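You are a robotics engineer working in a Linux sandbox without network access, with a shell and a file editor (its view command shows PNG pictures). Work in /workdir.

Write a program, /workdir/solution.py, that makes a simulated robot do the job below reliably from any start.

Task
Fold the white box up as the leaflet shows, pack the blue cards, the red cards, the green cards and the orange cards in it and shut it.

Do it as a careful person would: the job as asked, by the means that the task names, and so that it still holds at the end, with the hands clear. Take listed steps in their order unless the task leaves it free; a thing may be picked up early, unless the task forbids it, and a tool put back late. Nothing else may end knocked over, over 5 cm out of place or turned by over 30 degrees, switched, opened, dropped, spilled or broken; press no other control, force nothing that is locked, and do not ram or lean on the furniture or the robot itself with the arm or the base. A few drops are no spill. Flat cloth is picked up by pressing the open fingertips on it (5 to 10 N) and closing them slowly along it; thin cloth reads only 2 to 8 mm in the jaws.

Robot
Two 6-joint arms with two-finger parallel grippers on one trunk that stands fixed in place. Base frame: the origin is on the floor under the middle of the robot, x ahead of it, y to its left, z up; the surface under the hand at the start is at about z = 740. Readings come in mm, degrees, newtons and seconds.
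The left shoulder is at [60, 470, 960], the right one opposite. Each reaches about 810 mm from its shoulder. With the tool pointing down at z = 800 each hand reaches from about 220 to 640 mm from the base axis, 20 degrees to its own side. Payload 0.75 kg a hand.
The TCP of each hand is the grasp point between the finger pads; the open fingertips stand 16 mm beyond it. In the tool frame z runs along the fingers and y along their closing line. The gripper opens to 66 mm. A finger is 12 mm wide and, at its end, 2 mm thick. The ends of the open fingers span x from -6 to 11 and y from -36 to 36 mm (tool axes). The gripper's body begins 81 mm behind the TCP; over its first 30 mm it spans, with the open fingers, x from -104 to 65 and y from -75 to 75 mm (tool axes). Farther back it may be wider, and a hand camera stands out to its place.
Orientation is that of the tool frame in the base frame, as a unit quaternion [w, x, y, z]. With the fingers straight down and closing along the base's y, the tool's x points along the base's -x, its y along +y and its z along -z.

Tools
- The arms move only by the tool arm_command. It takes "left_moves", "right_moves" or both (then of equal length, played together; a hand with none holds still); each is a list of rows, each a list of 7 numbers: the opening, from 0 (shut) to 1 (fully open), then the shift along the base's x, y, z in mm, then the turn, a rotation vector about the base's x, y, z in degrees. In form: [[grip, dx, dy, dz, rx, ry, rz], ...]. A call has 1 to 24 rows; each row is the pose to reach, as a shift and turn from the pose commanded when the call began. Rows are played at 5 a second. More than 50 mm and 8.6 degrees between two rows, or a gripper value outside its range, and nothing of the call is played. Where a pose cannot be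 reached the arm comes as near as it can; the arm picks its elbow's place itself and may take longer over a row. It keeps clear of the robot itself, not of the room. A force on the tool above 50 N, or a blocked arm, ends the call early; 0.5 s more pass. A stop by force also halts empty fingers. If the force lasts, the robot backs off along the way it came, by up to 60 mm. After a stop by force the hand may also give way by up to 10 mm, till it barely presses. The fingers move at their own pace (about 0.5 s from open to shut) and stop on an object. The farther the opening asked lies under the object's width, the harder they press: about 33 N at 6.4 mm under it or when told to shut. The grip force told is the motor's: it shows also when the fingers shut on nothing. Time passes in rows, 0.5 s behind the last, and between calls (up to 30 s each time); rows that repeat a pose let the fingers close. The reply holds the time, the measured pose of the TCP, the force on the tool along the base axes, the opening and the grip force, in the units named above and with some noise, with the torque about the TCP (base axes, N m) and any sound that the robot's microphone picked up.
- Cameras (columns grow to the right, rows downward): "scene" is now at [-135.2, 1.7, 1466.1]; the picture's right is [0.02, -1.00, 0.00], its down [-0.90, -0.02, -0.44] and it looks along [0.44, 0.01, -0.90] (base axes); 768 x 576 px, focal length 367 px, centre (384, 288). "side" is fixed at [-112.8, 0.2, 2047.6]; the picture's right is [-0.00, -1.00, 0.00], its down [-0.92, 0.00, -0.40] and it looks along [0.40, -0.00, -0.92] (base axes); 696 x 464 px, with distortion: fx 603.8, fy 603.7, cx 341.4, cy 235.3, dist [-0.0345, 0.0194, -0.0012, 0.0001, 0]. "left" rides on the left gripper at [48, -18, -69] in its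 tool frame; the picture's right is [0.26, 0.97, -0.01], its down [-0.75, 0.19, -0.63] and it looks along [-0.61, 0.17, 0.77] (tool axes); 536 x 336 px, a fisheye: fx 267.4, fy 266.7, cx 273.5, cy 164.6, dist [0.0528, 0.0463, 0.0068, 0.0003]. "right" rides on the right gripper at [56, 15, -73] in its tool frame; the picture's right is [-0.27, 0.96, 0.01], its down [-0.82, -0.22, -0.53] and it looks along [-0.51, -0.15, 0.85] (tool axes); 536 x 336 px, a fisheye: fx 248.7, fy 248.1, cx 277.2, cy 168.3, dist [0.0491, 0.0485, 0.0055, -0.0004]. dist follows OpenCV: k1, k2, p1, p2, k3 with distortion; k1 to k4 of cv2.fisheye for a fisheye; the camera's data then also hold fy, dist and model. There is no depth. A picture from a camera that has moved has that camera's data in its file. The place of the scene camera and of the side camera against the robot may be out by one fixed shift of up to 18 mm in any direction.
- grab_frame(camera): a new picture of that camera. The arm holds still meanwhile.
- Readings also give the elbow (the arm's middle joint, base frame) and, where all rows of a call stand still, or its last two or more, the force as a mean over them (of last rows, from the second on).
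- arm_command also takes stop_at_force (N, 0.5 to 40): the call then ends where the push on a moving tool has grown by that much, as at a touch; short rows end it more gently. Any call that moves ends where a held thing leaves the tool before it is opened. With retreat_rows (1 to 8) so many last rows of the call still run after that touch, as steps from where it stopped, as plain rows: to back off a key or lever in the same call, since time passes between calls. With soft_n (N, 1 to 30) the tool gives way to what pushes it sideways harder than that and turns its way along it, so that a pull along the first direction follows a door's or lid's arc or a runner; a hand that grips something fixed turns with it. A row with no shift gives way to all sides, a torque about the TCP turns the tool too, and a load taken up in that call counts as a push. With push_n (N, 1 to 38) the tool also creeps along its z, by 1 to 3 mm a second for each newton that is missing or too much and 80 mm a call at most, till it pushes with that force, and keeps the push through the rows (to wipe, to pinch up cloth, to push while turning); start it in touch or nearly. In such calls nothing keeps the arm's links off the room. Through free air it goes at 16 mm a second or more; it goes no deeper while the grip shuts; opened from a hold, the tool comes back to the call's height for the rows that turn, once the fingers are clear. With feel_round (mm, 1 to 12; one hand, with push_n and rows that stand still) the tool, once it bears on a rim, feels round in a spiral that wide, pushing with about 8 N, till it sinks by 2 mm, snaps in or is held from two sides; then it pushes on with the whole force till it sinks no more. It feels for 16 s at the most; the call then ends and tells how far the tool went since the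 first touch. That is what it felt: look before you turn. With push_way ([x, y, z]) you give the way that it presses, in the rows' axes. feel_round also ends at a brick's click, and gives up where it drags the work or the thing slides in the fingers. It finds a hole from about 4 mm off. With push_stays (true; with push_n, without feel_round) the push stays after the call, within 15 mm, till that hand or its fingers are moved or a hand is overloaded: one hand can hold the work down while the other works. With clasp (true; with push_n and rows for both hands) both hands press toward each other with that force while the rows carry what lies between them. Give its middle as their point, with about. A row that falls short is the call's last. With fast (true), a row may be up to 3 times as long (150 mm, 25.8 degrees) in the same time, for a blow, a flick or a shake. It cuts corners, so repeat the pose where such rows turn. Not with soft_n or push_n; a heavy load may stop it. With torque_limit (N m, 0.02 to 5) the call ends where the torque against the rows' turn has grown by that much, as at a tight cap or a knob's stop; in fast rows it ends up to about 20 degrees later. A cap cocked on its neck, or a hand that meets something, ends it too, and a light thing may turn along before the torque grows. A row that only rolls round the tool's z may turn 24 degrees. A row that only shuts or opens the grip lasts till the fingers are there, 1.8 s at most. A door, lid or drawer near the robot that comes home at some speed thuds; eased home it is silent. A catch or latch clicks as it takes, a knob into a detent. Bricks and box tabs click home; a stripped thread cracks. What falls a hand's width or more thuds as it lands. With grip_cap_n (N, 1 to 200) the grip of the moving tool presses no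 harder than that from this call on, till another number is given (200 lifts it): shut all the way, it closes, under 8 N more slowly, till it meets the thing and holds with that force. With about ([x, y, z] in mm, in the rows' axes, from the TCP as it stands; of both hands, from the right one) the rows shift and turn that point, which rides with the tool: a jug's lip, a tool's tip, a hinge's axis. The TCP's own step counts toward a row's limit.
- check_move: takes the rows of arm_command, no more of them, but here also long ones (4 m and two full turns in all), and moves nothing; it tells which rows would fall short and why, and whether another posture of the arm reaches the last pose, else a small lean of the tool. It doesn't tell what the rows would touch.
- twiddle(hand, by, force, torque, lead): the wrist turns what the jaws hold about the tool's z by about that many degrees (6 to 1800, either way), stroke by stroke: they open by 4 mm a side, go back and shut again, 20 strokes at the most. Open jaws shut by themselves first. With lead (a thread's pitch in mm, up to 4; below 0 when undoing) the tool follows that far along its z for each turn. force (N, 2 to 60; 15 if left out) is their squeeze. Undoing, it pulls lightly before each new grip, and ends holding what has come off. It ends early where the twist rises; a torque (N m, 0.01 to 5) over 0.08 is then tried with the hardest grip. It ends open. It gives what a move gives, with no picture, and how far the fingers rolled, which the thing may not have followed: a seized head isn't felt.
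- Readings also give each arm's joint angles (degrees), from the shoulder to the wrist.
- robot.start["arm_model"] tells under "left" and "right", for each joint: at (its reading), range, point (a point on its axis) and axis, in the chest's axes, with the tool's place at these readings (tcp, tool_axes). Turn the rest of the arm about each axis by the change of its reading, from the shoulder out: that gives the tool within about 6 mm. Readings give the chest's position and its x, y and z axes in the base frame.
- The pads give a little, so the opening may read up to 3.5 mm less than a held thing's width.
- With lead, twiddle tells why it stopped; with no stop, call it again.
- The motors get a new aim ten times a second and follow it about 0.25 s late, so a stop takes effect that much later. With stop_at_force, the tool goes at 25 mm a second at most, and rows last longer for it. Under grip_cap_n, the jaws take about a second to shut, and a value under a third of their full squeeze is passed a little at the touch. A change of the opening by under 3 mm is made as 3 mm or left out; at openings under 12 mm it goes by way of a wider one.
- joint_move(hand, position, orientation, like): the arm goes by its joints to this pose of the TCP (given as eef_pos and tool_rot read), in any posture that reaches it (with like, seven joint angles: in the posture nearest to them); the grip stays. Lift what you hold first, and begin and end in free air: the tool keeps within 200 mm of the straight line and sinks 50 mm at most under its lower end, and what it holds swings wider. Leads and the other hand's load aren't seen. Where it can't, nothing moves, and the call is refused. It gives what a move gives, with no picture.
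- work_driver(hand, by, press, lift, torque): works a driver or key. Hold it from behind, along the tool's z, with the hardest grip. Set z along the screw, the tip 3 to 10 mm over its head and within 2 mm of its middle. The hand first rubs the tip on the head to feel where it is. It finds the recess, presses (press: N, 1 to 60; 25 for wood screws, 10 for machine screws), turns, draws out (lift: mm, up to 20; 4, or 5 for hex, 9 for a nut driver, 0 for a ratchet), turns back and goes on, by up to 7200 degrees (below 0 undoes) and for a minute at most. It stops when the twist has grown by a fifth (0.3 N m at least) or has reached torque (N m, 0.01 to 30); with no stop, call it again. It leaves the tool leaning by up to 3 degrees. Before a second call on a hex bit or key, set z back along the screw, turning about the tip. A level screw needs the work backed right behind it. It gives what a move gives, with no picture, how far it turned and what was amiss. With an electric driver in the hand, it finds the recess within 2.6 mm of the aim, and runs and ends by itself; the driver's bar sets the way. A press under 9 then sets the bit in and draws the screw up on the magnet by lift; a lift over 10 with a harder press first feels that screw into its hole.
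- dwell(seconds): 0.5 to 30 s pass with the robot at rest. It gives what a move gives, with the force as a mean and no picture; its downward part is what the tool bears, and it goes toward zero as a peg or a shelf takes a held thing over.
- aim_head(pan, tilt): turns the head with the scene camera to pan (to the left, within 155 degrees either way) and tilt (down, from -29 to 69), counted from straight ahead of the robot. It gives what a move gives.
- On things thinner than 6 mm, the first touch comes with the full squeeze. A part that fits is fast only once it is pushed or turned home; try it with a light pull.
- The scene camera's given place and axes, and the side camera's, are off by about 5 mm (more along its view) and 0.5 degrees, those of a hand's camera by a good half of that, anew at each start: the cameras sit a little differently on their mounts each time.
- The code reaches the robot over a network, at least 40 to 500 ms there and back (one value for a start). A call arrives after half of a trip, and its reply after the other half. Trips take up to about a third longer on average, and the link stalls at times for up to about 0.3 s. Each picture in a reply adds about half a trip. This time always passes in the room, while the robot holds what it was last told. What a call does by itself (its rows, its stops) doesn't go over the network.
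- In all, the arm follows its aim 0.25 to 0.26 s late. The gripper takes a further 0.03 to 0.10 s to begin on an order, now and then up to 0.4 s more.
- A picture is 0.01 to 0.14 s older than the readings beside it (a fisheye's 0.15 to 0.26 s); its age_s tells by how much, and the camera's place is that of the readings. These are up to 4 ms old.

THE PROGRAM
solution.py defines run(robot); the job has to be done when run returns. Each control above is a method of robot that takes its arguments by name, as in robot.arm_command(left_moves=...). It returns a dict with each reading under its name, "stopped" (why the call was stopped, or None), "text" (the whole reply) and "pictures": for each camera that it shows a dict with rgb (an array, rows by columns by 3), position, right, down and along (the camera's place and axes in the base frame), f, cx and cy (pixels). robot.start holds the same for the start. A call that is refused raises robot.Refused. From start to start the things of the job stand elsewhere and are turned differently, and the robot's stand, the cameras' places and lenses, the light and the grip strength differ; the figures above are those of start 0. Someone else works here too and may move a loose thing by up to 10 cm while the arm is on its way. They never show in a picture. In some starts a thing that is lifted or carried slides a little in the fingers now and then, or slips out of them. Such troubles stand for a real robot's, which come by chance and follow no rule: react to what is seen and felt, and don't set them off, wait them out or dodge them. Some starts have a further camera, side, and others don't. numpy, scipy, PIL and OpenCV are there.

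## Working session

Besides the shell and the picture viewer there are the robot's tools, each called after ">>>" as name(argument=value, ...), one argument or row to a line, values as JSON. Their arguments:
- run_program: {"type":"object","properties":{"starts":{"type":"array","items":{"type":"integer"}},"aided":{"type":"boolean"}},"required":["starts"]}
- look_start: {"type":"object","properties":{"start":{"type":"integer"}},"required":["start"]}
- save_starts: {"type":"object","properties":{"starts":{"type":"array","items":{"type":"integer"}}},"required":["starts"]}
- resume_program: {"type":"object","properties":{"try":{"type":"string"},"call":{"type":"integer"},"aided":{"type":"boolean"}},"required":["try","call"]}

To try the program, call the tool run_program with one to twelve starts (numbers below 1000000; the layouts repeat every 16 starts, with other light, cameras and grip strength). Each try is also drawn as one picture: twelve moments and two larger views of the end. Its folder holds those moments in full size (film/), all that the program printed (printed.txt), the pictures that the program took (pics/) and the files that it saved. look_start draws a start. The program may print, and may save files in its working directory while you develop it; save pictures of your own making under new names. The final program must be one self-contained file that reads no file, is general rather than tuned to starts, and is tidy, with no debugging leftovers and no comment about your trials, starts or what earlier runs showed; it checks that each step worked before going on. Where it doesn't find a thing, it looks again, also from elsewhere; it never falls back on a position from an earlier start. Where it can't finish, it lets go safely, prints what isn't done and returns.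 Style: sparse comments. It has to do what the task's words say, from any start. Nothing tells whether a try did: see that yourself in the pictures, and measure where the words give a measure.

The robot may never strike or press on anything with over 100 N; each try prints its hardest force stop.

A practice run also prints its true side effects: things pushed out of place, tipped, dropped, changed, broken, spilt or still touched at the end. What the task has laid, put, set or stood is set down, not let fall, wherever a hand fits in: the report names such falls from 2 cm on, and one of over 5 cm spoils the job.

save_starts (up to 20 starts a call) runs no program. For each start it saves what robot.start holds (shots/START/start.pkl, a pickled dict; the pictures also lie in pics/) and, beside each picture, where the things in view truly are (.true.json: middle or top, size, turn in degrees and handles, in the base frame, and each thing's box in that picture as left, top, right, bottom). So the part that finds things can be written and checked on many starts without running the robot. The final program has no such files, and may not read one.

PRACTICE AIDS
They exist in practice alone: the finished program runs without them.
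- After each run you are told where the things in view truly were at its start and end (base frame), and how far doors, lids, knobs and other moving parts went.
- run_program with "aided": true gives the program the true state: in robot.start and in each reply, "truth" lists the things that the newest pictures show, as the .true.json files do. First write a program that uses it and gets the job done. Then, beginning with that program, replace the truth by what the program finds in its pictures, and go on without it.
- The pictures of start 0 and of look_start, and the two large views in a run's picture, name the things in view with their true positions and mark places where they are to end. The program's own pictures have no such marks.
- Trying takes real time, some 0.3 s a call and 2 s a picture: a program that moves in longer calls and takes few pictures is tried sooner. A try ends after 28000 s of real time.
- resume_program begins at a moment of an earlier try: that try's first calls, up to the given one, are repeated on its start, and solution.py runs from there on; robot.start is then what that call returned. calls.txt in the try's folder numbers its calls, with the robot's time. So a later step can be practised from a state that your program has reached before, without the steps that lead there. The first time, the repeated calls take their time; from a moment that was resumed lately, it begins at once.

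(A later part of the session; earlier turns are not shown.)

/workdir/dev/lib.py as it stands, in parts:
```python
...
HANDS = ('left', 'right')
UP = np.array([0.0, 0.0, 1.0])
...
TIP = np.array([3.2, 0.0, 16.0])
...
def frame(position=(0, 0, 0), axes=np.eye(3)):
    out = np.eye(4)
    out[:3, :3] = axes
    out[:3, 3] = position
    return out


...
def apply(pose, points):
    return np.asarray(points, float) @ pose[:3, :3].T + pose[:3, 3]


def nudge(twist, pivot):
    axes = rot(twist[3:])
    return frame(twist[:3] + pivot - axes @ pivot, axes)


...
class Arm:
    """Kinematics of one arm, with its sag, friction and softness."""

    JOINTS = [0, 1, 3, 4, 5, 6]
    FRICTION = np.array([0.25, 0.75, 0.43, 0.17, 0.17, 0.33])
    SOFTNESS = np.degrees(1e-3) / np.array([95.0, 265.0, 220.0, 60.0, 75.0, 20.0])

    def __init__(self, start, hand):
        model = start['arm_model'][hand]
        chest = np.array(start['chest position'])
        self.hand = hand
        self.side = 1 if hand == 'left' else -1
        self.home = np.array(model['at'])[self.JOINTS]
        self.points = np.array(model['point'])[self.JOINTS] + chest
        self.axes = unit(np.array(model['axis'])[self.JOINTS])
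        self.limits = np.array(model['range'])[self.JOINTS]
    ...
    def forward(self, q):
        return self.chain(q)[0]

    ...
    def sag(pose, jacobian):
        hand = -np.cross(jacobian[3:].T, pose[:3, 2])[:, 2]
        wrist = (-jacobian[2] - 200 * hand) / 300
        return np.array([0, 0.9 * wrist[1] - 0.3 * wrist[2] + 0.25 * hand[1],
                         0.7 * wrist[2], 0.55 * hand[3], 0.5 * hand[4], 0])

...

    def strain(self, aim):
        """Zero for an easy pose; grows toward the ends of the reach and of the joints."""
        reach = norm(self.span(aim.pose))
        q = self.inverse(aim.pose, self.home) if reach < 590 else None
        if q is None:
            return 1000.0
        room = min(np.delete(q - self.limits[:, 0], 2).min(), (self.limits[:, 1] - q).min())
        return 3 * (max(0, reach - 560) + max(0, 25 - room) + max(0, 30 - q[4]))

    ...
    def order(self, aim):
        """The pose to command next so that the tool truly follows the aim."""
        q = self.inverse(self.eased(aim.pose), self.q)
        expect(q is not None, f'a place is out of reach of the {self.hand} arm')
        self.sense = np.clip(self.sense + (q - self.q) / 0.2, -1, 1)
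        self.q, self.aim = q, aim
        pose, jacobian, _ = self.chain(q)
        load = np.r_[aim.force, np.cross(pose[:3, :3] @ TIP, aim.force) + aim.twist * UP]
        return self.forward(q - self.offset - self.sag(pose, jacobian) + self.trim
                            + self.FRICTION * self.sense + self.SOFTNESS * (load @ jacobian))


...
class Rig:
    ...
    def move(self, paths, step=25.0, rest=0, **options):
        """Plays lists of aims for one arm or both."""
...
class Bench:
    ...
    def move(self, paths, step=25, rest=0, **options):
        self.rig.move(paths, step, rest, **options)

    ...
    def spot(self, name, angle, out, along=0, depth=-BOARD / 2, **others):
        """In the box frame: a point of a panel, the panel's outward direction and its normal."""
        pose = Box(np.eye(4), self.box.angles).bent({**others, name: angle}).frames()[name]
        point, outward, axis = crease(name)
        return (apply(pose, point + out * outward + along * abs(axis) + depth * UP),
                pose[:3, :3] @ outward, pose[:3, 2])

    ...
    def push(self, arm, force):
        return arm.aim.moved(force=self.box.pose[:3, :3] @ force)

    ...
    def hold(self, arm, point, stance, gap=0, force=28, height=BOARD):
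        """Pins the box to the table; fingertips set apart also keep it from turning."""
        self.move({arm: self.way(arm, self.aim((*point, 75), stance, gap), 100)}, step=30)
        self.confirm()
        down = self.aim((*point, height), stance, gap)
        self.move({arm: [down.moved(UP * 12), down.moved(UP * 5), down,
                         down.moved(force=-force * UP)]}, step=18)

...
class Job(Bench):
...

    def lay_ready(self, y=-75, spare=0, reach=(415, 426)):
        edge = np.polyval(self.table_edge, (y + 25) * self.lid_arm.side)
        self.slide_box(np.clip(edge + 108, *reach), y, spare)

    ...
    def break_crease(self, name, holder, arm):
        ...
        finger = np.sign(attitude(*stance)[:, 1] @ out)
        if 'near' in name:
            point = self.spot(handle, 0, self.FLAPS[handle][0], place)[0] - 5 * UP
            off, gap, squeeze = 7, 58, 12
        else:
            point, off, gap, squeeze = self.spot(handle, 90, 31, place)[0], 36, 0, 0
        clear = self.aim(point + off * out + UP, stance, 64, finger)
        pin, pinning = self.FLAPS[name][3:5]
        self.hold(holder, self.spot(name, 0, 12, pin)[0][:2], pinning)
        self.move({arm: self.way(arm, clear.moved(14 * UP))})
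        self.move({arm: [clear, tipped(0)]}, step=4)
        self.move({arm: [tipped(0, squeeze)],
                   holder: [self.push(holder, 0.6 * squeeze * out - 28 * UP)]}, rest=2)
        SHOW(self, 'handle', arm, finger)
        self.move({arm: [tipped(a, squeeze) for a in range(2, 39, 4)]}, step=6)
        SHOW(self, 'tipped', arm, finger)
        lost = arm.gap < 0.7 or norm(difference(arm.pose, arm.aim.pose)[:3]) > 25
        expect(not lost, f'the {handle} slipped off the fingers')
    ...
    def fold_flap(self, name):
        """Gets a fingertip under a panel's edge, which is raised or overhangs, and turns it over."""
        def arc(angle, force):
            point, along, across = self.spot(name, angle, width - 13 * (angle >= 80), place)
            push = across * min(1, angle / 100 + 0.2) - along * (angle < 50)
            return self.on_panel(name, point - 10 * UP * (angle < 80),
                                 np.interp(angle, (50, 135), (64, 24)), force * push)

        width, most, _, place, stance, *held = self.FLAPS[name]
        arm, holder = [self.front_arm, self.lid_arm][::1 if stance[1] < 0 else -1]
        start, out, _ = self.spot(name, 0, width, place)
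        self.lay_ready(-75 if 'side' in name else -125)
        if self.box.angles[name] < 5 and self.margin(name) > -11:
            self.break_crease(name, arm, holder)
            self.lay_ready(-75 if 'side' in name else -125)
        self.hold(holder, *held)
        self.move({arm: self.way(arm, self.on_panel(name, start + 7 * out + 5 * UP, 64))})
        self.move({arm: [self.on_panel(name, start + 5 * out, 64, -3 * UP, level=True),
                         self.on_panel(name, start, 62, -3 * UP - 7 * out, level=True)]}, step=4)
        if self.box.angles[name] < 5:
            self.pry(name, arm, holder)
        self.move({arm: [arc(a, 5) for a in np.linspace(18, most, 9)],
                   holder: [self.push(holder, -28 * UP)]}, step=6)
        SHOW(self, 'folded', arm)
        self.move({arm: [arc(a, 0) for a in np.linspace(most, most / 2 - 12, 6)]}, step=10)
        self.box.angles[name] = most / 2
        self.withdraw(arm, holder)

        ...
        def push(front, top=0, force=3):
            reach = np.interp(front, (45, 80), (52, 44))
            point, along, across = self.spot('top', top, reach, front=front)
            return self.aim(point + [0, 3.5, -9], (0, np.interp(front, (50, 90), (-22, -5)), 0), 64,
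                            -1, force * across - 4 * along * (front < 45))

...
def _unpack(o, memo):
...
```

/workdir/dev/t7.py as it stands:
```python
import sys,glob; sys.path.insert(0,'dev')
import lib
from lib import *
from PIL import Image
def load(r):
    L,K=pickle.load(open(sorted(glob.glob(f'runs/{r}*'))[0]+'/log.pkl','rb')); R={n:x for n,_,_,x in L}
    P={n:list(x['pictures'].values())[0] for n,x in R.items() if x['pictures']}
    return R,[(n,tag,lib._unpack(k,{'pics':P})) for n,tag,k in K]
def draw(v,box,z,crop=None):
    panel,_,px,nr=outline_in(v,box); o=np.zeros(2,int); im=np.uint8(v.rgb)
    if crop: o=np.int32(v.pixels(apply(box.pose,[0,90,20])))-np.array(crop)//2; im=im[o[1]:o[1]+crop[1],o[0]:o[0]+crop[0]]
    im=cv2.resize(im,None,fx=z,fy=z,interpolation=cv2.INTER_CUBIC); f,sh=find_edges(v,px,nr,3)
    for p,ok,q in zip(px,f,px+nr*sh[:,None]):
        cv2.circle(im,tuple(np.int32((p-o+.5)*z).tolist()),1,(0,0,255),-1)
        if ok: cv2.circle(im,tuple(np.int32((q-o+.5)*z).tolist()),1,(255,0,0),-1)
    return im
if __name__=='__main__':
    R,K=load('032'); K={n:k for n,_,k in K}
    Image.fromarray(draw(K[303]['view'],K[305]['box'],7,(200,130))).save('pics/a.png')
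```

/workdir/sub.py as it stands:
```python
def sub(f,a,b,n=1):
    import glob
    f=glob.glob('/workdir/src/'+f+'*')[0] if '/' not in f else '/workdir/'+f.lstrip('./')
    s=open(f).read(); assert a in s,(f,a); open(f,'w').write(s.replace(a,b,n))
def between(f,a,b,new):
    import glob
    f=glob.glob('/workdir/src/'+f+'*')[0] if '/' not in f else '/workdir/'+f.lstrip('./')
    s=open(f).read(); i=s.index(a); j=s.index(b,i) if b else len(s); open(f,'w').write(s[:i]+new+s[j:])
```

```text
truly, at the start (base frame, mm): white box middle [396.0, -119.0, 742.0], turned -13.0 degrees; blue cards middle [296.0, -354.0, 750.0], turned 15.0 degrees; white box inside top [396.0, -117.0, 743.0], turned -13.0 degrees; red cards middle [373.0, 264.0, 750.0], turned -36.0 degrees; green cards middle [515.0, -391.0, 750.0], turned -160.0 degrees; orange cards middle [445.0, 348.0, 750.0], turned 169.0 degrees; white box inner wall middle [358.0, -276.0, 742.0], turned to -0.0 degrees (shut 90.0, open 0.0); white box wall top middle [365.0, -250.0, 742.0], turned to -0.0 degrees (shut 90.0, open 0.0); white box right front ear middle [498.0, -254.0, 742.0], turned to -0.0 degrees (shut 90.0, open 0.0); white box front wall middle [371.0, -222.0, 742.0], turned to -0.0 degrees (shut 90.0, open 0.0); white box left lid wing middle [327.0, 114.0, 742.0], turned to 0.0 degrees (shut 90.0, open 0.0); white box left back ear middle [293.0, 14.0, 742.0], turned to 0.0 degrees (shut 90.0, open 0.0); white box lid middle [444.0, 83.0, 742.0], turned to 0.0 degrees (shut 90.0, open 0.0); white box back wall middle [420.0, -16.0, 742.0], turned to -0.0 degrees (shut 90.0, open 0.0); white box right side middle [523.0, -149.0, 742.0], turned to 0.0 degrees (shut 90.0, open 0.0); white box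 lid flap middle [466.0, 177.0, 742.0], turned to 0.0 degrees (shut 90.0, open 0.0)
truly, at the end (base frame, mm): white box middle [404.0, -28.0, 742.0], turned 0.0 degrees; blue cards middle [361.0, -24.0, 753.0], turned -90.0 degrees; white box inside top [404.0, -27.0, 743.0], turned 0.0 degrees; red cards middle [443.0, -20.0, 753.0], turned 89.0 degrees; green cards middle [444.0, -33.0, 772.0], turned -92.0 degrees; orange cards middle [362.0, -19.0, 772.0], turned -91.0 degrees; white box left front ear middle [326.0, -106.0, 767.0], turned to 89.6 degrees (shut 90.0, open 0.0); white box wall top middle [403.0, -107.0, 791.0], turned to 85.9 degrees (shut 90.0, open 0.0); white box front wall middle [403.0, -110.0, 767.0], turned to 89.4 degrees (shut 90.0, open 0.0); white box inner wall middle [403.0, -103.0, 767.0], turned to 93.2 degrees (shut 90.0, open 0.0); white box lid flap middle [403.0, -99.0, 769.0], turned to 86.6 degrees (shut 90.0, open 0.0); white box left back ear middle [325.0, 51.0, 767.0], turned to 89.6 degrees (shut 90.0, open 0.0); white box back wall middle [405.0, 54.0, 767.0], turned to 87.5 degrees (shut 90.0, open 0.0); white box right front ear middle [481.0, -107.0, 767.0], turned to 89.6 degrees (shut 90.0, open 0.0); white box left side middle [297.0, -27.0, 767.0], turned to 89.3 degrees (shut 90.0, open 0.0); white box left lid wing middle [302.0, -23.0, 771.0], turned to 90.3 degrees (shut 90.0, open 0.0)
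truly, parts that move: white box inner wall turns from 90 (shut) to 0 (open) degrees: -0 at the start, -0 to 109.5 on the way, 93.2 at the end; white box wall top turns from 90 (shut) to 0 (open) degrees: -0 at the start, -0 to 157.5 on the way, 85.9 at the end; white box right front ear turns from 90 (shut) to 0 (open) degrees: -0 at the start, -0.1 to 172 on the way, 89.6 at the end; white box front wall turns from 90 (shut) to 0 (open) degrees: -0 at the start, -0 to 91.6 on the way, 89.4 at the end; white box left lid wing turns from 90 (shut) to 0 (open) degrees: 0 at the start, 0 to 172 on the way, 90.3 at the end; white box left back ear turns from 90 (shut) to 0 (open) degrees: 0 at the start, -11.9 to 172 on the way, 89.6 at the end; white box lid turns from 90 (shut) to 0 (open) degrees: 0 at the start, -4.4 to 93.1 on the way, 93.1 at the end; white box back wall turns from 90 (shut) to 0 (open) degrees: -0 at the start, -6.7 to 90.6 on the way, 87.5 at the end
DONE

start 67: the program ran to its end; ended at 1231 s after 578 calls; force stops 0; side effects: none; picture: runs/084_start67/film.png
truly, at the start (base frame, mm): white box middle [355.0, -21.0, 732.0], turned 6.0 degrees; blue cards middle [334.0, -354.0, 740.0], turned 179.0 degrees; white box inside top [355.0, -20.0, 733.0], turned 6.0 degrees; red cards middle [536.0, -380.0, 740.0], turned -41.0 degrees; green cards middle [339.0, 376.0, 740.0], turned -173.0 degrees; orange cards middle [569.0, 236.0, 740.0], turned -164.0 degrees; white box lid middle [332.0, 185.0, 732.0], turned to 0.0 degrees (shut 90.0, open 0.0); white box back wall middle [344.0, 84.0, 732.0], turned to -0.0 degrees (shut 90.0, open 0.0); white box left lid wing middle [212.0, 174.0, 732.0], turned to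 0.0 degrees (shut 90.0, open 0.0); white box left back ear middle [213.0, 69.0, 732.0], turned to 0.0 degrees (shut 90.0, open 0.0); white box right lid wing middle [452.0, 201.0, 732.0], turned to 0.0 degrees (shut 90.0, open 0.0); white box lid flap middle [322.0, 281.0, 732.0], turned to 0.0 degrees (shut 90.0, open 0.0); white box right back ear middle [474.0, 98.0, 732.0], turned to 0.0 degrees (shut 90.0, open 0.0); white box left side middle [225.0, -36.0, 732.0], turned to 0.0 degrees (shut 90.0, open 0.0); white box wall top middle [370.0, -155.0, 732.0], turned to -0.0 degrees (shut 90.0, open 0.0); white box front wall middle [367.0, -127.0, 732.0], turned to -0.0 degrees (shut 90.0, open 0.0)
truly, at the end (base frame, mm): white box middle [402.0, -35.0, 732.0], turned -1.0 degrees; blue cards middle [361.0, -27.0, 743.0], turned 88.0 degrees; white box inside top [402.0, -33.0, 733.0], turned -1.0 degrees; red cards middle [441.0, -29.0, 743.0], turned 87.0 degrees; green cards middle [438.0, -28.0, 761.0], turned -91.0 degrees; orange cards middle [358.0, -23.0, 761.0], turned 88.0 degrees; white box left front ear middle [323.0, -111.0, 757.0], turned to 89.6 degrees (shut 90.0, open 0.0); white box wall top middle [400.0, -113.0, 781.0], turned to 87.0 degrees (shut 90.0, open 0.0); white box front wall middle [400.0, -117.0, 756.0], turned to 89.4 degrees (shut 90.0, open 0.0); white box inner wall middle [400.0, -109.0, 757.0], turned to 92.1 degrees (shut 90.0, open 0.0); white box lid flap middle [401.0, -105.0, 758.0], turned to 86.2 degrees (shut 90.0, open 0.0); white box left back ear middle [325.0, 45.0, 757.0], turned to 89.4 degrees (shut 90.0, open 0.0); white box right front ear middle [478.0, -115.0, 757.0], turned to 89.6 degrees (shut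 90.0, open 0.0); white box left side middle [295.0, -32.0, 756.0], turned to 89.4 degrees (shut 90.0, open 0.0); white box left lid wing middle [300.0, -28.0, 760.0], turned to 89.9 degrees (shut 90.0, open 0.0); white box back wall middle [404.0, 48.0, 756.0], turned to 87.5 degrees (shut 90.0, open 0.0)
truly, parts that move: white box lid turns from 90 (shut) to 0 (open) degrees: 0 at the start, -1.7 to 93.5 on the way, 93.5 at the end; white box back wall turns from 90 (shut) to 0 (open) degrees: -0 at the start, -0.6 to 90.5 on the way, 87.5 at the end; white box left lid wing turns from 90 (shut) to 0 (open) degrees: 0 at the start, 0 to 172 on the way, 89.9 at the end; white box left back ear turns from 90 (shut) to 0 (open) degrees: 0 at the start, -13.3 to 172 on the way, 89.4 at the end; white box right lid wing turns from 90 (shut) to 0 (open) degrees: 0 at the start, 0 to 172 on the way, 90.2 at the end; white box lid flap turns from 90 (shut) to 0 (open) degrees: 0 at the start, 0 to 122.3 on the way, 86.2 at the end; white box right back ear turns from 90 (shut) to 0 (open) degrees: 0 at the start, -11 to 172 on the way, 89.5 at the end; white box left side turns from 90 (shut) to 0 (open) degrees: 0 at the start, 0 to 136.2 on the way, 89.4 at the end
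DONE

start 72: the program ran to its end; ended at 1205 s after 630 calls; force stops 0; side effects: none; picture: runs/084_start72/film.png
truly, at the start (base frame, mm): white box middle [478.0, -23.0, 750.0], turned 19.0 degrees; blue cards middle [368.0, 361.0, 758.0], turned -49.0 degrees; white box inside top [477.0, -22.0, 752.0], turned 19.0 degrees; red cards middle [499.0, 390.0, 758.0], turned 26.0 degrees; green cards middle [380.0, -296.0, 758.0], turned 159.0 degrees; orange cards middle [551.0, -263.0, 758.0], turned 110.0 degrees; white box left front ear middle [389.0, -168.0, 750.0], turned to -0.0 degrees (shut 90.0, open 0.0); white box left side middle [354.0, -67.0, 750.0], turned to 0.0 degrees (shut 90.0, open 0.0); white box left lid wing middle [295.0, 136.0, 750.0], turned to 0.0 degrees (shut 90.0, open 0.0); white box left back ear middle [319.0, 33.0, 750.0], turned to 0.0 degrees (shut 90.0, open 0.0); white box front wall middle [513.0, -124.0, 750.0], turned to -0.0 degrees (shut 90.0, open 0.0); white box lid middle [410.0, 172.0, 750.0], turned to 0.0 degrees (shut 90.0, open 0.0); white box wall top middle [522.0, -150.0, 750.0], turned to -0.0 degrees (shut 90.0, open 0.0); white box inner wall middle [531.0, -176.0, 750.0], turned to -0.0 degrees (shut 90.0, open 0.0); white box back wall middle [443.0, 77.0, 750.0], turned to -0.0 degrees (shut 90.0, open 0.0); white box lid flap middle [378.0, 264.0, 750.0], turned to 0.0 degrees (shut 90.0, open 0.0)
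truly, at the end (base frame, mm): white box middle [408.0, -31.0, 750.0], turned -2.0 degrees; blue cards middle [368.0, -16.0, 761.0], turned -91.0 degrees; white box inside top [408.0, -29.0, 752.0], turned -2.0 degrees; red cards middle [450.0, -26.0, 761.0], turned 89.0 degrees; green cards middle [447.0, -26.0, 778.0], turned 88.0 degrees; orange cards middle [367.0, -24.0, 778.0], turned -91.0 degrees; white box left front ear middle [329.0, -107.0, 775.0], turned to 89.6 degrees (shut 90.0, open 0.0); white box wall top middle [406.0, -109.0, 799.0], turned to 89.8 degrees (shut 90.0, open 0.0); white box front wall middle [406.0, -113.0, 775.0], turned to 89.5 degrees (shut 90.0, open 0.0); white box inner wall middle [406.0, -106.0, 775.0], turned to 90.4 degrees (shut 90.0, open 0.0); white box lid flap middle [406.0, -102.0, 776.0], turned to 85.0 degrees (shut 90.0, open 0.0); white box left back ear middle [331.0, 50.0, 775.0], turned to 89.7 degrees (shut 90.0, open 0.0); white box right front ear middle [484.0, -112.0, 775.0], turned to 89.6 degrees (shut 90.0, open 0.0); white box left side middle [302.0, -28.0, 775.0], turned to 89.4 degrees (shut 90.0, open 0.0); white box left lid wing middle [306.0, -24.0, 779.0], turned to 89.3 degrees (shut 90.0, open 0.0); white box back wall middle [411.0, 52.0, 775.0], turned to 87.6 degrees (shut 90.0, open 0.0)
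truly, parts that move: white box left front ear turns from 90 (shut) to 0 (open) degrees: -0 at the start, -2 to 172 on the way, 89.6 at the end; white box left side turns from 90 (shut) to 0 (open) degrees: 0 at the start, 0 to 135.4 on the way, 89.4 at the end; white box left lid wing turns from 90 (shut) to 0 (open) degrees: 0 at the start, 0 to 172 on the way, 89.3 at the end; white box left back ear turns from 90 (shut) to 0 (open) degrees: 0 at the start, -15.5 to 172 on the way, 89.7 at the end; white box front wall turns from 90 (shut) to 0 (open) degrees: -0 at the start, -0 to 91.5 on the way, 89.5 at the end; white box lid turns from 90 (shut) to 0 (open) degrees: 0 at the start, -0.8 to 93.6 on the way, 93.6 at the end; white box wall top turns from 90 (shut) to 0 (open) degrees: -0 at the start, -0 to 157.8 on the way, 89.8 at the end; white box inner wall turns from 90 (shut) to 0 (open) degrees: -0 at the start, -0 to 107.2 on the way, 90.4 at the end
DONE
```

```bash
cd /workdir; R=084 W=130 ./lg 'pried|TROUBLE|AGAIN|Trace|DONE|Unfin'
```

```text
## runs/084_start54 15:55
92 pried (-115 -40 32) d(2 -2 2) F(-4 0 -6) g62.9 | Lside=37
298 pried (-105 211 24) d(1 0 -2) F(-5 0 -7) g62.7 | Lwing=26
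534 DONE
## runs/084_start64 15:55
551 DONE
## runs/084_start65 15:55
311 pried (-109 209 19) d(-2 -2 -7) F(-5 -1 -8) g63.0 | Lwing=24
524 DONE
## runs/084_start67 15:55
578 DONE
## runs/084_start68 15:55
530 DONE
## runs/084_start69 15:55
568 DONE
## runs/084_start70 15:55
92 pried (-117 -40 31) d(0 -2 1) F(-4 -2 -7) g63.4 | Lside=30
301 pried (-103 210 25) d(3 -1 -1) F(-4 1 -8) g63.0 | (406 -131 745 -1 0) Lwing=26
310 AGAIN folding the near wing
547 DONE
## runs/084_start72 15:55
630 DONE
## runs/084_start74 15:55
74 pried (-117 -39 29) d(-1 -1 -1) F(-4 1 -8) g62.4 | Lside=32
423 TROUBLE packing the red cards the red cards are not between the fingers | 
427 AGAIN packing the red cards
550 DONE
## runs/084_start75 15:55
104 pried (-121 -38 25) d(-4 0 -5) F(-7 3 -7) g62.9 | Lside=26
218 TROUBLE raising the front wall the red cards were moved | 
227 AGAIN raising the front wall
342 pried (-108 211 23) d(-2 0 -2) F(-5 1 -8) g62.5 | Lwing=28
581 DONE
## runs/084_start77 15:55
72 pried (-118 -40 31) d(-1 -2 1) F(-3 -4 -8) g62.6 | (424 -80 737 1 0) Lside=34
309 pried (-108 213 24) d(-2 2 -2) F(-4 1 -9) g62.6 | Lwing=31
444 TROUBLE packing the green cards the green cards were moved | 
448 AGAIN packing the green cards
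545 DONE
## runs/084_start79 15:55
312 TROUBLE folding the near wing right hand out of reach, approached as far as the arm can: row 10 (row 10: the arm would meet th
320 AGAIN folding the near wing
576 DONE
```

```bash
cd /workdir; cp -r src src_084; awk '$1>=285 && $1<=340' runs/084_start70/log.txt | cut -c1-150; echo; awk '$1>=290 && $1<=360' runs/084_start79/log.txt | cut -c1-200; ./tr 084_start79 locking 300 314 | cut -c1-170
```

```text
293 look [89, 91, 80] err 0.5 -2.3 y0.8 top-8 inner-33 nfe+7 nbe+7| inner=89
293 == CKPT locking t=607 | 
300 overhang (-106 211 13) d(6 0 -1) F(-13 -1 -7) g64.6 | Lwing=12
301 pried (-103 210 25) d(3 -1 -1) F(-4 1 -8) g63.0 | (406 -131 745 -1 0) Lwing=26
302 folded (-84 220 7) d(-23 9 1) F(-11 -10 11) g25.0 | (404 -126 745 -2 0) Lwing=77
310 look [87, 90, 83] err -0.3 -1.9 y0.6 top-8 inner-33 nfe+7 nbe+7| (407 -127 745 -1 0) Lwing=46
310 AGAIN folding the near wing
316 folded (-61 210 13) d(1 -1 7) F(-9 -18 17) g24.3 | Lwing=172
324 look [88, 90, 83] err -0.3 -2.2 y1.2 top-8 inner-33 nfe+7 nbe+7| (406 -125 745 -2 0) Lwing=92
324 == CKPT nearwing t=680 | 
330 handle (-109 31 35) d(0 1 0) F(-4 -4 4) g1.9 | (404 -125 746 -2 0) 
332 tipped (-47 32 156) d(-2 2 -1) F(-8 -4 -2) g1.9 | (428 -126 813 -2 35) lid=3 Rwing=34
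339 levered far wing err -0.4 -1.6 y0.9 top-8 inner-33 nfe+7 nbe+7| (405 -126 745 -2 0) lid=0 Rwing=7

292 push 10 14 (22 -76 15) d(-4 2 -6) F(-1 2 7) g9.3 | inner=97 top=83
307 look [88, 56, 59] err -1.1 1.2 y-1.4 inner-37 nbe+14| inner=94 top=85
307 == CKPT locking t=624 | 
310   !!  ["right hand out of reach, approached as far as the arm can: row 10 (row 10: the arm would meet the robot's body; short by 3.0 mm and 0.0 degrees)"]
312 TROUBLE folding the near wing right hand out of reach, approached as far as the arm can: row 10 (row 10: the arm would meet the robot's body; short by 3.0 mm and 0.0 degrees) | 
320 look [87, 56, 64] err -0.9 1.5 y-1.3 inner-37 nbe+14| 
320 AGAIN folding the near wing
326 handle (143 218 6) d(-2 -1 8) F(13 -2 2) g58.9 | 
328 tipped (85 220 138) d(-11 1 -13) F(11 -2 1) g58.6 | (386 -122 811 3 39) Lwing=39 Rwing=4
335 levered near wing err -2.0 0.8 y-1.2 inner-37 fw-8 nbe+14| (411 -120 745 3 0) Lwing=9 Rwing=8
341 folded (-60 213 12) d(1 2 5) F(-6 -10 10) g24.6 | Lwing=172
349 look [86, 53, 52] err -1.8 0.5 y-1.1 inner-37 fw-8 nbe+14| Lwing=91
349 == CKPT nearwing t=717 | 
355 handle (-110 30 35) d(-1 0 0) F(-5 -4 2) g1.9 | (409 -120 745 2 0) Rwing=0
357 tipped (-47 31 158) d(-2 1 1) F(-9 -6 0) g1.9 | (434 -118 813 2 36) lid=2 Rwing=35
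300  R(18 -80 17) g66 F(4 2 -3) l(5 338 162) g63 F(4 -4 -1) | (410 -121 745 3 0) front=89 inner=94 Lfe=90 Lside=90 Rbe=91 Rfe=90 Rside=89 top=85
301  R(21 -80 100) g66 F(0 0 -3) l(5 338 162) g63 F(6 -4 -1) | Lbe=80
302  R(-8 -207 162) g66 F(5 3 -1) l(5 338 162) g63 F(4 -4 -2) | 
304  R(0 -124 160) g66 F(-6 -4 0) L(1 300 161) g63 F(-4 5 0) | 
307  R(2 -205 163) g66 F(6 3 0) L(1 340 162) g63 F(5 -5 -1) | 
308  R(-117 211 78) g0 F(-2 -3 3) l(1 340 162) g63 F(6 -5 -1) | 
310  R(-117 214 6) g0 F(2 5 20) l(1 340 162) g63 F(5 -4 0) | 
311  r(-117 214 6) g0 F(2 5 22) l(1 341 162) g63 F(3 -3 -2) | 
312  r(-116 214 6) g0 F(-2 -3 3) l(2 341 162) g63 F(4 -4 -1) | 
313  R(-115 215 6) g0 F(0 -1 2) L(2 341 162) g63 F(4 -3 -2) | 
314  R(-117 214 132) g0 F(0 0 -4) L(2 341 162) g63 F(4 -4 -1) | 
```

View /workdir/runs/084_start70/film.png

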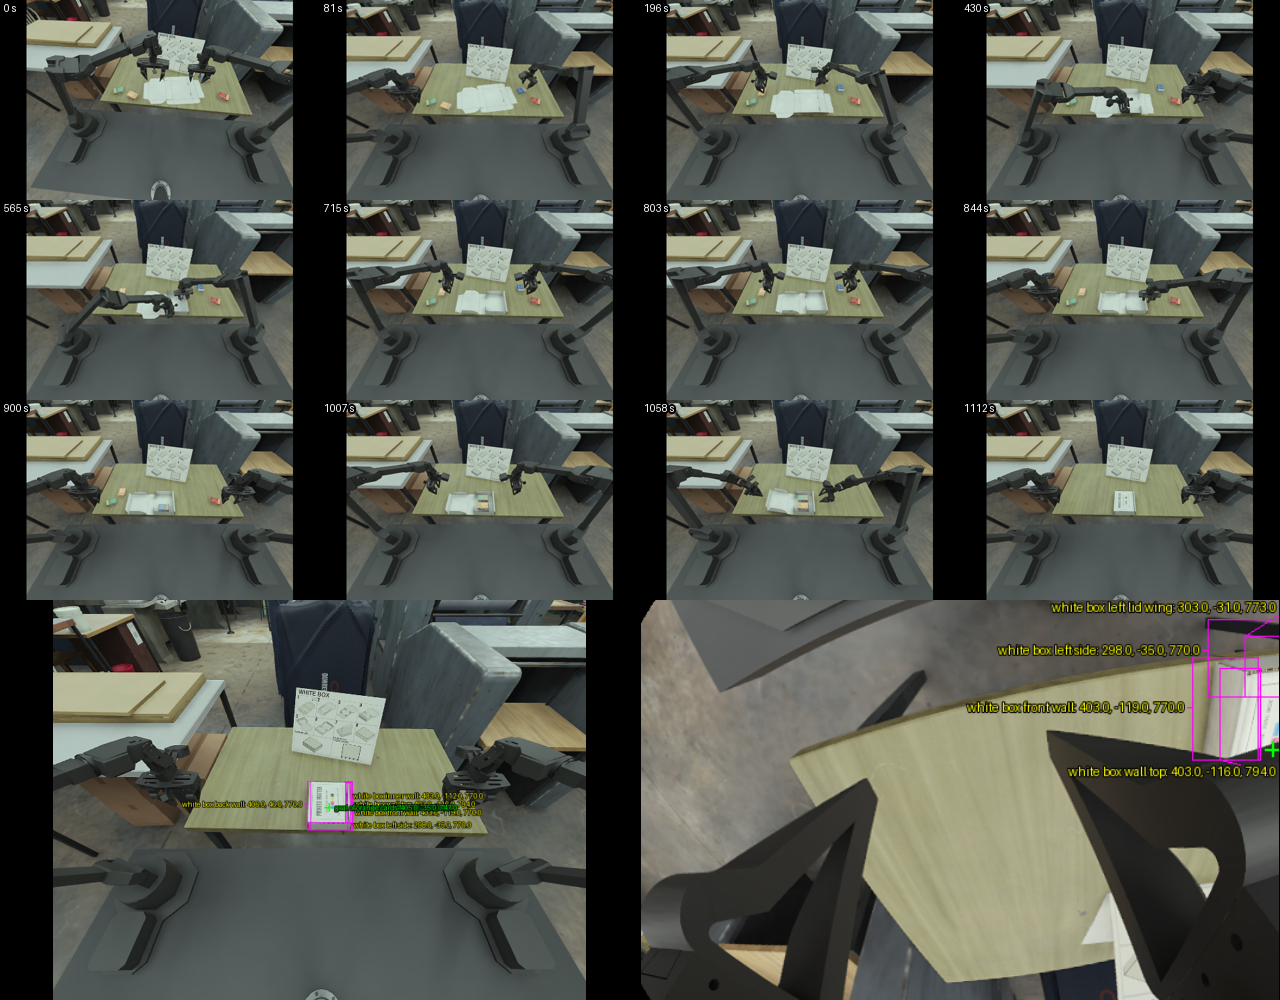

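```bash
cd /workdir && grep -h "robot's body" runs/*/log.txt | cut -c1-220 | tail -12; grep -l "robot's body" runs/*/log.txt; cat > /tmp/t.py <<'EOF'
import sys; sys.path.insert(0,'/workdir/dev')
from t7 import *
L,K=pickle.load(open('runs/084_start79/log.pkl','rb'))
for n,name,kw,r in L:
    if n in (308,310,311,321,323):
        print(n,name,{k:np.round(v[-1],1).tolist() if k.endswith('moves') else v for k,v in kw.items()})
        print('   ',[(k,r[k]) for k in r if k.endswith(('eef_pos','angles','elbow'))])
        if n==310: print(np.round(kw['right_moves'],1)); print(r['text'][:600])
EOF
python3 /tmp/t.py
```

```text
55   !! None ["right hand out of reach, approached as far as the arm can: row 9 (row 9: the arm would meet the robot's body; short by 5.0 mm and 0.0 degrees)"]
35 right hand would fall short: row 17, 18, 19, 20, 21, 22, 23, 24 (row 17: the arm would meet the robot's body; short by 3.0 mm and 0.0 degrees; no clear posture reaches the last pose from here)
35 right hand would fall short: row 15, 16, 17, 18, 19, 20, 21, 22, 23, 24 (row 15: the arm would meet the robot's body; short by 4.0 mm and 0.0 degrees; no clear posture reaches the last pose from here)
35 right hand would fall short: row 9, 10, 11, 12, 13, 14, 15, 16, 17, 18, 19, 20, 21, 22, 23, 24 (row 9: the arm would meet the robot's body; short by 5.0 mm and 0.0 degrees; no clear posture reaches the last pose from 
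149   !!  ["right hand out of reach, approached as far as the arm can: row 2 (row 2: the arm would meet the robot's body; short by 8.0 mm and 1.0 degrees)"]
151 TROUBLE folding the near side right hand out of reach, approached as far as the arm can: row 2 (row 2: the arm would meet the robot's body; short by 8.0 mm and 1.0 degrees) | (387 -73 748 -2 0) Rside=38
416   !!  ["left hand out of reach, approached as far as the arm can: row 3 (row 3: the arm would meet the robot's body; short by 7.0 mm and 1.0 degrees)"]
418 TROUBLE folding the near wing left hand out of reach, approached as far as the arm can: row 3 (row 3: the arm would meet the robot's body; short by 7.0 mm and 1.0 degrees) | (422 -169 742 -9 0) Rwing=79
401   !!  ["left hand out of reach, approached as far as the arm can: row 4 (row 4: the arm would meet the robot's body; short by 12.0 mm and 1.0 degrees)"]
403 TROUBLE folding the near wing left hand out of reach, approached as far as the arm can: row 4 (row 4: the arm would meet the robot's body; short by 12.0 mm and 1.0 degrees) | (430 -169 747 -9 0) Rbe=93 Rwing=72
310   !!  ["right hand out of reach, approached as far as the arm can: row 10 (row 10: the arm would meet the robot's body; short by 3.0 mm and 0.0 degrees)"]
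312 TROUBLE folding the near wing right hand out of reach, approached as far as the arm can: row 10 (row 10: the arm would meet the robot's body; short by 3.0 mm and 0.0 degrees) | 
runs/004_start3/log.txt
runs/012_start0/log.txt
runs/013_start0/log.txt
runs/053_start14/log.txt
runs/067_start12/log.txt
runs/067_start23/log.txt
runs/084_start79/log.txt
308 arm_command {'right_moves': [0.0, -146.5, 412.8, -87.6, 32.6, -4.6, 4.5]}
    [('left_eef_pos', [399.2, 223.9, 919.5]), ('left_joint angles', [36.0, 17.5, 0.0, 93.8, 0.0, 70.9, -55.5]), ('left_elbow', [179.0, 383.9, 1228.1]), ('right_eef_pos', [275.6, 86.8, 834.9]), ('right_joint angles', [67.4, 38.9, 0.0, 81.1, 8.7, 29.3, -37.2]), ('right_elbow', [149.8, -252.9, 1156.0])]
310 arm_command {'right_moves': [0.0, -14.5, -31.4, -124.6, -7.3, 3.1, 0.9]}
    [('left_eef_pos', [399.2, 223.9, 919.5]), ('left_joint angles', [36.0, 17.5, 0.0, 93.8, 0.0, 70.9, -55.5]), ('left_elbow', [179.0, 383.9, 1228.1]), ('right_eef_pos', [274.4, 89.1, 762.8]), ('right_joint angles', [67.4, 47.2, 0.0, 81.5, 13.9, 20.5, -43.2]), ('right_elbow', [160.1, -228.9, 1119.9])]
[[   0.    -0.1   -0.1  -15.    -0.     0.     0.1]
 [   0.    -0.3   -0.1  -30.    -0.     0.     0.1]
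 [   0.    -0.4   -0.2  -45.1   -0.     0.1    0.2]
 [   0.    -0.4   -0.1  -59.9   -0.     0.1    0.2]
 [   0.    -0.1    0.7  -66.1    0.1    0.     0.2]
 [   0.     0.2    1.5  -70.2    0.2   -0.     0.3]
 [   0.    -3.3   -6.2  -84.3   -1.7    0.7    0.4]
 [   0.    -6.9  -14.3  -98.1   -3.5    1.5    0.6]
 [   0.   -10.6  -22.7 -111.5   -5.4    2.3    0.7]
 [   0.   -14.5  -31.4 -124.6   -7.3    3.1    0.9]]
time: 636.5
left_eef_pos: [399.2, 223.9, 919.5]
left_tool_rot: [-0.019, 0.716, 0.698, -0.003]
left_ft_force: [5.1, -4.2, -0.1]
left_wrist_torque: [0.04, 0.07, 0.13]
left_finger_gap: 63.4
left_finger_force: 0.1
left_joint angles: [36.0, 17.5, 0.0, 93.8, 0.0, 70.9, -55.5]
left_elbow: [179.0, 383.9, 1228.1]
right_eef_pos: [274.4, 89.1, 762.8]
right_tool_rot: [-0.243, 0.731, -0.626, -0.125]
right_ft_force: [1.9, 5.5, 20.3]
right_wrist_torque: [0.23, -0.11, -0.06]
right_finger_gap: 0.0
right_finger_force: 26.1
right_joint angles: [67.4, 47.2, 0.0, 81.5, 13.9, 20.5, -43.2]
right_elbow: [160.1, -228.
311 joint_move {'hand': 'left', 'position': [402.85848378702894, 224.16889244891644, 933.4002659739631], 'orientation': [-0.0007824160292107293, 0.7168559042701694, 0.6972193810081742, 0.0014611929145026833], 'like': [36.0, 17.5, 0.0, 93.8, 0.0, 70.9, -55.5]}
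    [('left_eef_pos', [398.8, 224.4, 919.6]), ('left_joint angles', [36.0, 17.5, 0.0, 93.8, -0.1, 71.1, -55.6]), ('left_elbow', [179.0, 383.9, 1228.1]), ('right_eef_pos', [274.4, 89.0, 762.8]), ('right_joint angles', [67.4, 47.2, 0.0, 81.5, 13.9, 20.5, -43.2]), ('right_elbow', [160.1, -228.9, 1119.9])]
321 arm_command {'right_moves': [0.0, -147.4, 413.1, -87.7, 32.8, -4.4, 4.5]}
    [('left_eef_pos', [398.7, 223.9, 919.4]), ('left_joint angles', [36.1, 17.4, 0.0, 94.0, -0.1, 70.7, -55.0]), ('left_elbow', [178.0, 384.1, 1228.9]), ('right_eef_pos', [275.0, 86.8, 832.9]), ('right_joint angles', [67.4, 39.1, 0.0, 81.4, 9.5, 28.8, -38.4]), ('right_elbow', [150.9, -253.1, 1155.0])]
323 arm_command {'right_moves': [0.0, -14.5, -31.4, -124.6, -7.3, 3.1, 0.9]}
    [('left_eef_pos', [398.7, 223.9, 919.4]), ('left_joint angles', [36.1, 17.4, 0.0, 94.0, -0.1, 70.7, -55.0]), ('left_elbow', [178.0, 384.1, 1228.9]), ('right_eef_pos', [274.4, 85.9, 762.6]), ('right_joint angles', [67.3, 46.9, 0.0, 82.0, 13.3, 20.7, -42.7]), ('right_elbow', [160.0, -230.1, 1122.0])]
```

```bash
cd /workdir && cat > dev/t61.py <<'EOF'
import sys; sys.path.insert(0,'/workdir/dev')
from t7 import *
def boxpts(x,y,z):
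    g=np.array(np.meshgrid(*[np.linspace(a,b,2+int(abs(b-a)/14)) for a,b in (x,y,z)])).reshape(3,-1).T
    return g[((g==g.min(0))|(g==g.max(0))).any(1)]
PARTS=[boxpts((-30,50),(-68,68),(-111,-81)),boxpts((-35,35),(-36,36),(-235,-111)),boxpts((-104,-30),(-25,25),(-135,-75))]
for d in sorted(glob.glob('runs/%s_*'%sys.argv[1])):
    L,K=pickle.load(open(d+'/log.pkl','rb'))
    n,st=pickle.load(open(d+'/ck_finding.pkl','rb')); job=lib._unpack(st,{'spy':None})
    cmd={h:a.command for h,a in job.rig.arms.items()}; out=[]
    for k,name,kw,r in L:
        if k<=n: continue
        if name=='joint_move':
            w,x,y,z=kw['orientation']; cmd[kw['hand']]=frame(kw['position'],Rotation.from_quat([x,y,z,w]).as_matrix())
        for h in HANDS:
            if h+'_moves' in kw:
                ps=[nudge(np.array(m[1:]),cmd[h][:3,3])@cmd[h] for m in kw[h+'_moves']]; cmd[h]=ps[-1]
                m=np.min([[np.maximum((c:=apply(p,B))[:,0]-187,c[:,2]-860).min() for B in PARTS] for p in ps],0)
                if m.min()<int(sys.argv[2]): out.append('%d%s%s%s'%(k,h[0],m.astype(int).tolist(),'!!' if 'body' in r['text'] else ''))
    print(d[5:],[round(a.offset[0],1) for a in job.rig.arms.values()],*out)
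EOF
python3 dev/t61.py 084 14;  python3 dev/t61.py 082 14
```

```text
084_start54 [np.float64(-1.2), np.float64(-0.1)] 88l[5, 32, 40] 89l[6, 33, 41] 153l[12, 44, 53] 233l[11, 44, 62] 234l[2, 36, 56] 235l[5, 38, 58] 262l[8, 42, 63] 263l[10, 43, 64] 264l[12, 45, 65] 294r[9, 37, 43] 295r[10, 39, 44]
084_start64 [np.float64(0.3), np.float64(0.9)]
084_start65 [np.float64(-0.1), np.float64(0.4)] 107l[13, 41, 50]
084_start67 [np.float64(-0.4), np.float64(0.5)] 99l[12, 40, 45] 272l[6, 40, 61] 273l[8, 43, 63]
084_start68 [np.float64(0.1), np.float64(0.2)] 81r[13, 42, 50] 236r[13, 48, 64] 295l[7, 35, 36] 302l[7, 35, 36] 303l[9, 37, 38] 311l[11, 40, 42]
084_start69 [np.float64(-1.0), np.float64(-1.2)] 101l[9, 33, 46] 108l[9, 33, 46] 109l[12, 36, 48] 117l[7, 34, 44] 161r[13, 45, 50] 259l[12, 45, 60] 260l[3, 37, 54] 261l[6, 39, 56] 288l[6, 40, 58] 289l[8, 42, 58] 290l[11, 44, 60] 330r[7, 31, 36] 337r[7, 31, 36] 338r[10, 33, 38] 346r[10, 36, 40]
084_start70 [np.float64(-1.1), np.float64(-0.1)] 88l[4, 32, 39] 89l[5, 33, 40] 153l[9, 41, 49] 233l[9, 43, 62] 234l[0, 34, 56] 235l[3, 37, 58] 262l[8, 42, 63] 263l[10, 43, 64] 264l[12, 45, 66] 297r[10, 38, 43] 298r[11, 40, 46]
084_start72 [np.float64(1.1), np.float64(1.4)]
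084_start74 [np.float64(-0.0), np.float64(0.1)]
084_start75 [np.float64(-0.5), np.float64(0.1)] 100l[13, 41, 51] 165l[9, 43, 54]
084_start77 [np.float64(2.3), np.float64(0.6)]
084_start79 [np.float64(0.8), np.float64(-1.9)] 155r[11, 42, 46] 254l[13, 49, 69] 310r[-5, 20, 22]!! 313r[2, 29, 32] 314r[2, 29, 32] 323r[-5, 20, 21] 330r[-5, 20, 22] 331r[-2, 23, 24] 334r[8, 36, 40] 339r[0, 27, 30] 340r[8, 36, 39]
082_start1 [np.float64(-0.1), np.float64(0.4)] 84l[12, 40, 49] 147l[11, 44, 53] 228l[11, 45, 64]
082_start11 [np.float64(-0.5), np.float64(0.1)] 88l[13, 40, 50] 151l[12, 46, 56]
082_start12 [np.float64(0.1), np.float64(-0.5)]
082_start14 [np.float64(0.4), np.float64(0.4)] 126r[8, 42, 54] 144l[12, 46, 59]
082_start15 [np.float64(0.7), np.float64(-1.7)] 142r[10, 41, 45] 241l[9, 44, 64] 242l[12, 47, 66] 311r[5, 30, 34] 318r[6, 30, 35] 319r[8, 33, 36] 327r[9, 36, 40]
082_start20 [np.float64(0.1), np.float64(0.2)] 243r[11, 47, 64] 302l[10, 37, 43] 309l[10, 37, 42] 310l[13, 40, 44]
082_start5 [np.float64(-0.9), np.float64(-1.2)] 102l[10, 34, 46] 109l[10, 34, 46] 110l[12, 36, 48] 118l[7, 35, 45] 180l[11, 44, 56] 261l[7, 41, 58] 262l[10, 43, 60] 289l[12, 46, 64] 317r[4, 28, 34] 324r[4, 28, 34] 325r[6, 29, 35] 333r[7, 33, 39]
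082_start54 [np.float64(-1.1), np.float64(-0.0)] 86l[6, 33, 41] 87l[7, 34, 42] 101l[6, 33, 41] 102l[7, 34, 42] 116l[6, 33, 41] 117l[7, 34, 42]
```

```bash
cd /workdir && cat > /tmp/p.py <<'EOF'
from sub import *
sub('c_','''    SOFTNESS = np.degrees(1e-3) / np.array([95.0, 265.0, 220.0, 60.0, 75.0, 20.0])
''','''    SOFTNESS = np.degrees(1e-3) / np.array([95.0, 265.0, 220.0, 60.0, 75.0, 20.0])
    BODY = [*product((-30, 10, 50), (-68, 68), (-111, -81))]
''')
sub('c_','''    def strain(self, aim):''','''    def cleared(self, pose):
        """The pose, leaned a little ahead where the gripper's body would meet the robot's stand."""
        x, _, z = apply(pose, self.BODY).T
        lean = np.clip(np.minimum(188 - x, 862 - z).max() / 1.5, 0, 10)
        return nudge(np.r_[0, 0, 0, 0, lean, 0], apply(pose, TIP)) @ pose

    def strain(self, aim):''')
sub('c_','''        return self.forward(q - self.offset - self.sag(pose, jacobian) + self.trim
                            + self.FRICTION * self.sense + self.SOFTNESS * (load @ jacobian))
''','''        lead = self.trim + self.FRICTION * self.sense + self.SOFTNESS * (load @ jacobian)
        return self.cleared(self.forward(q - self.offset - self.sag(pose, jacobian) + lead))
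''')
sub('e_','''        self.hold(holder, self.spot(name, 0, 12, pin)[0][:2], pinning)
''','''        self.hold(holder, self.spot(name, 0, 12, pin)[0][:2], np.multiply(pinning, (0.3, 1, 1)))
''')
sub('e_','''        self.move({arm: [arc(a, 5) for a in np.linspace(18, most, 9)],
                   holder: [self.push(holder, -28 * UP)]}, step=6)
''','''        self.move({arm: [arc(a, 8 if 'near' in name and a > 50 else 5)
                         for a in np.linspace(18, most, 9)]}, step=6)
''')
sub('e_','''    def lay_ready(self, y=-75, spare=0, reach=(415, 426)):''','''    def lay_ready(self, y=-75, spare=0, reach=(415, 426)):''')
EOF
PYTHONPATH=. python3 /tmp/p.py; grep -n "spare" src/*.py; ./build all; for e in 250 300; do EDGE=$e timeout 200 ./dry | tail -14; done; timeout 300 ./smoke | tail -2
```

```text
src/d_job.py:216:    def slide_box(self, x, y, spare=0):
src/d_job.py:225:            if norm(step[:2]) > 25 or spare:
src/d_job.py:226:                self.clear_way(goal, spare)
src/d_job.py:233:            self.box, spare = Box(goal, self.box.angles), 0
src/d_job.py:298:    def clear_way(self, goal, spare):
src/d_job.py:307:                            for pose in (known, goal, goal @ frame((0, spare, 0)))])
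src/d_job.py:309:            if overlap(self.seen(colour).footprint(20 if spare else 8), ground):
src/e_steps.py:69:    def lay_ready(self, y=-75, spare=0, reach=(415, 426)):
src/e_steps.py:71:        self.slide_box(np.clip(edge + 108, *reach), y, spare)
176 ['l', 'r'] locking lock_front:6>flatten:9>work_against:8 {'hands': 17}
177 ['r'] locking lock_front:6>flatten:14 {'hands': 17}
252 ['r'] farwing fold_flap:15>hold:2 {'hands': 7}
259 ['r'] farwing fold_flap:26>withdraw:3 {'hands': 7}
DONE
dry ok: 378 moves, 1017 s
25 ['l', 'r'] nearside fold_flap:20>pry:7 {'hands': 8, 'low': 29}
26 ['l'] nearside fold_flap:20>pry:9 {'hands': 8}
166 ['l', 'r'] locking lock_front:6>flatten:9>work_against:8 {'hands': 17}
167 ['r'] locking lock_front:6>flatten:14 {'hands': 17}
211 ['l', 'r'] nearwing fold_flap:20>pry:7 {'hands': 8, 'low': 29}
212 ['r'] nearwing fold_flap:20>pry:9 {'hands': 8}
232 ['r'] farwing fold_flap:15>hold:2 {'hands': 7}
239 ['r'] farwing fold_flap:26>withdraw:3 {'hands': 7}
DONE
dry ok: 359 moves, 956 s
538 DONE
Traceback (most recent call last):
  File "/tmp/p.py", line 2, in <module>
    sub('c_','''    SOFTNESS = np.degrees(1e-3) / np.array([95.0, 265.0, 220.0, 60.0, 75.0, 20.0])
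    ~~~^^^^^^^^^^^^^^^^^^^^^^^^^^^^^^^^^^^^^^^^^^^^^^^^^^^^^^^^^^^^^^^^^^^^^^^^^^^^^^^^^^^^^^^^^^^
  File "/workdir/sub.py", line 4, in sub
    s=open(f).read(); assert a in s,(f,a); open(f,'w').write(s.replace(a,b,n))
                             ^^^^^^
AssertionError: ('/workdir/src/c_rig.py', '    SOFTNESS = np.degrees(1e-3) / np.array([95.0, 265.0, 220.0, 60.0, 75.0, 20.0])\n')
```

```bash
cd /workdir && sed -i "s/sub('c_'/sub('a_'/" /tmp/p.py && cat >> /tmp/p.py <<'EOF'
sub('d_','(60 * s - 20) * out','(69 * s - 11) * out')
EOF
PYTHONPATH=. python3 /tmp/p.py; ./build all; for e in 250 300; do EDGE=$e timeout 200 ./dry | tail -14; done; timeout 300 ./smoke | tail -2; ./build; awk 'length>100{print FILENAME": "FNR": "length}' solution.py; wc solution.py; tail -22 solution.py; python3 -m pyflakes solution.py 2>&1 | head
```

```text
176 ['l', 'r'] locking lock_front:6>flatten:9>work_against:8 {'hands': 17}
177 ['r'] locking lock_front:6>flatten:14 {'hands': 17}
252 ['r'] farwing fold_flap:15>hold:2 {'hands': 13}
259 ['r'] farwing fold_flap:26>withdraw:3 {'hands': 9}
DONE
dry ok: 378 moves, 1020 s
25 ['l', 'r'] nearside fold_flap:20>pry:7 {'hands': 8, 'low': 29}
26 ['l'] nearside fold_flap:20>pry:9 {'hands': 8}
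166 ['l', 'r'] locking lock_front:6>flatten:9>work_against:8 {'hands': 17}
167 ['r'] locking lock_front:6>flatten:14 {'hands': 17}
211 ['l', 'r'] nearwing fold_flap:20>pry:7 {'hands': 8, 'low': 29}
212 ['r'] nearwing fold_flap:20>pry:9 {'hands': 8}
232 ['r'] farwing fold_flap:15>hold:2 {'hands': 13}
239 ['r'] farwing fold_flap:26>withdraw:3 {'hands': 9}
DONE
dry ok: 359 moves, 959 s
538 DONE

solution.py: 1465: 101
 1829 10477 87404 solution.py

    def is_shut(self):
        views = self.look(self.LIDS)
        inside = self.box.bent(dict.fromkeys(self.WINGS, 90))
        outside = [inside.bent({name: angle}) for name in self.WINGS for angle in (0, -20)]
        return (inside.angles['back'] + inside.angles['lid'] > 175.5
                and max(support(views, box) for box in outside) < support(views, inside) + 30)


def run(robot):
    job = Job(robot)
    steps = job.steps()
    try:
        while steps:
            job.insist(*steps[0])
            steps.pop(0)
    except Unfinished:
        print('Not done:', ', '.join(step[0] for step in steps))
    try:
        job.park()
    except Trouble as trouble:
        print(f'parking the hands: {trouble}')
python3.13: No module named pyflakes
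```

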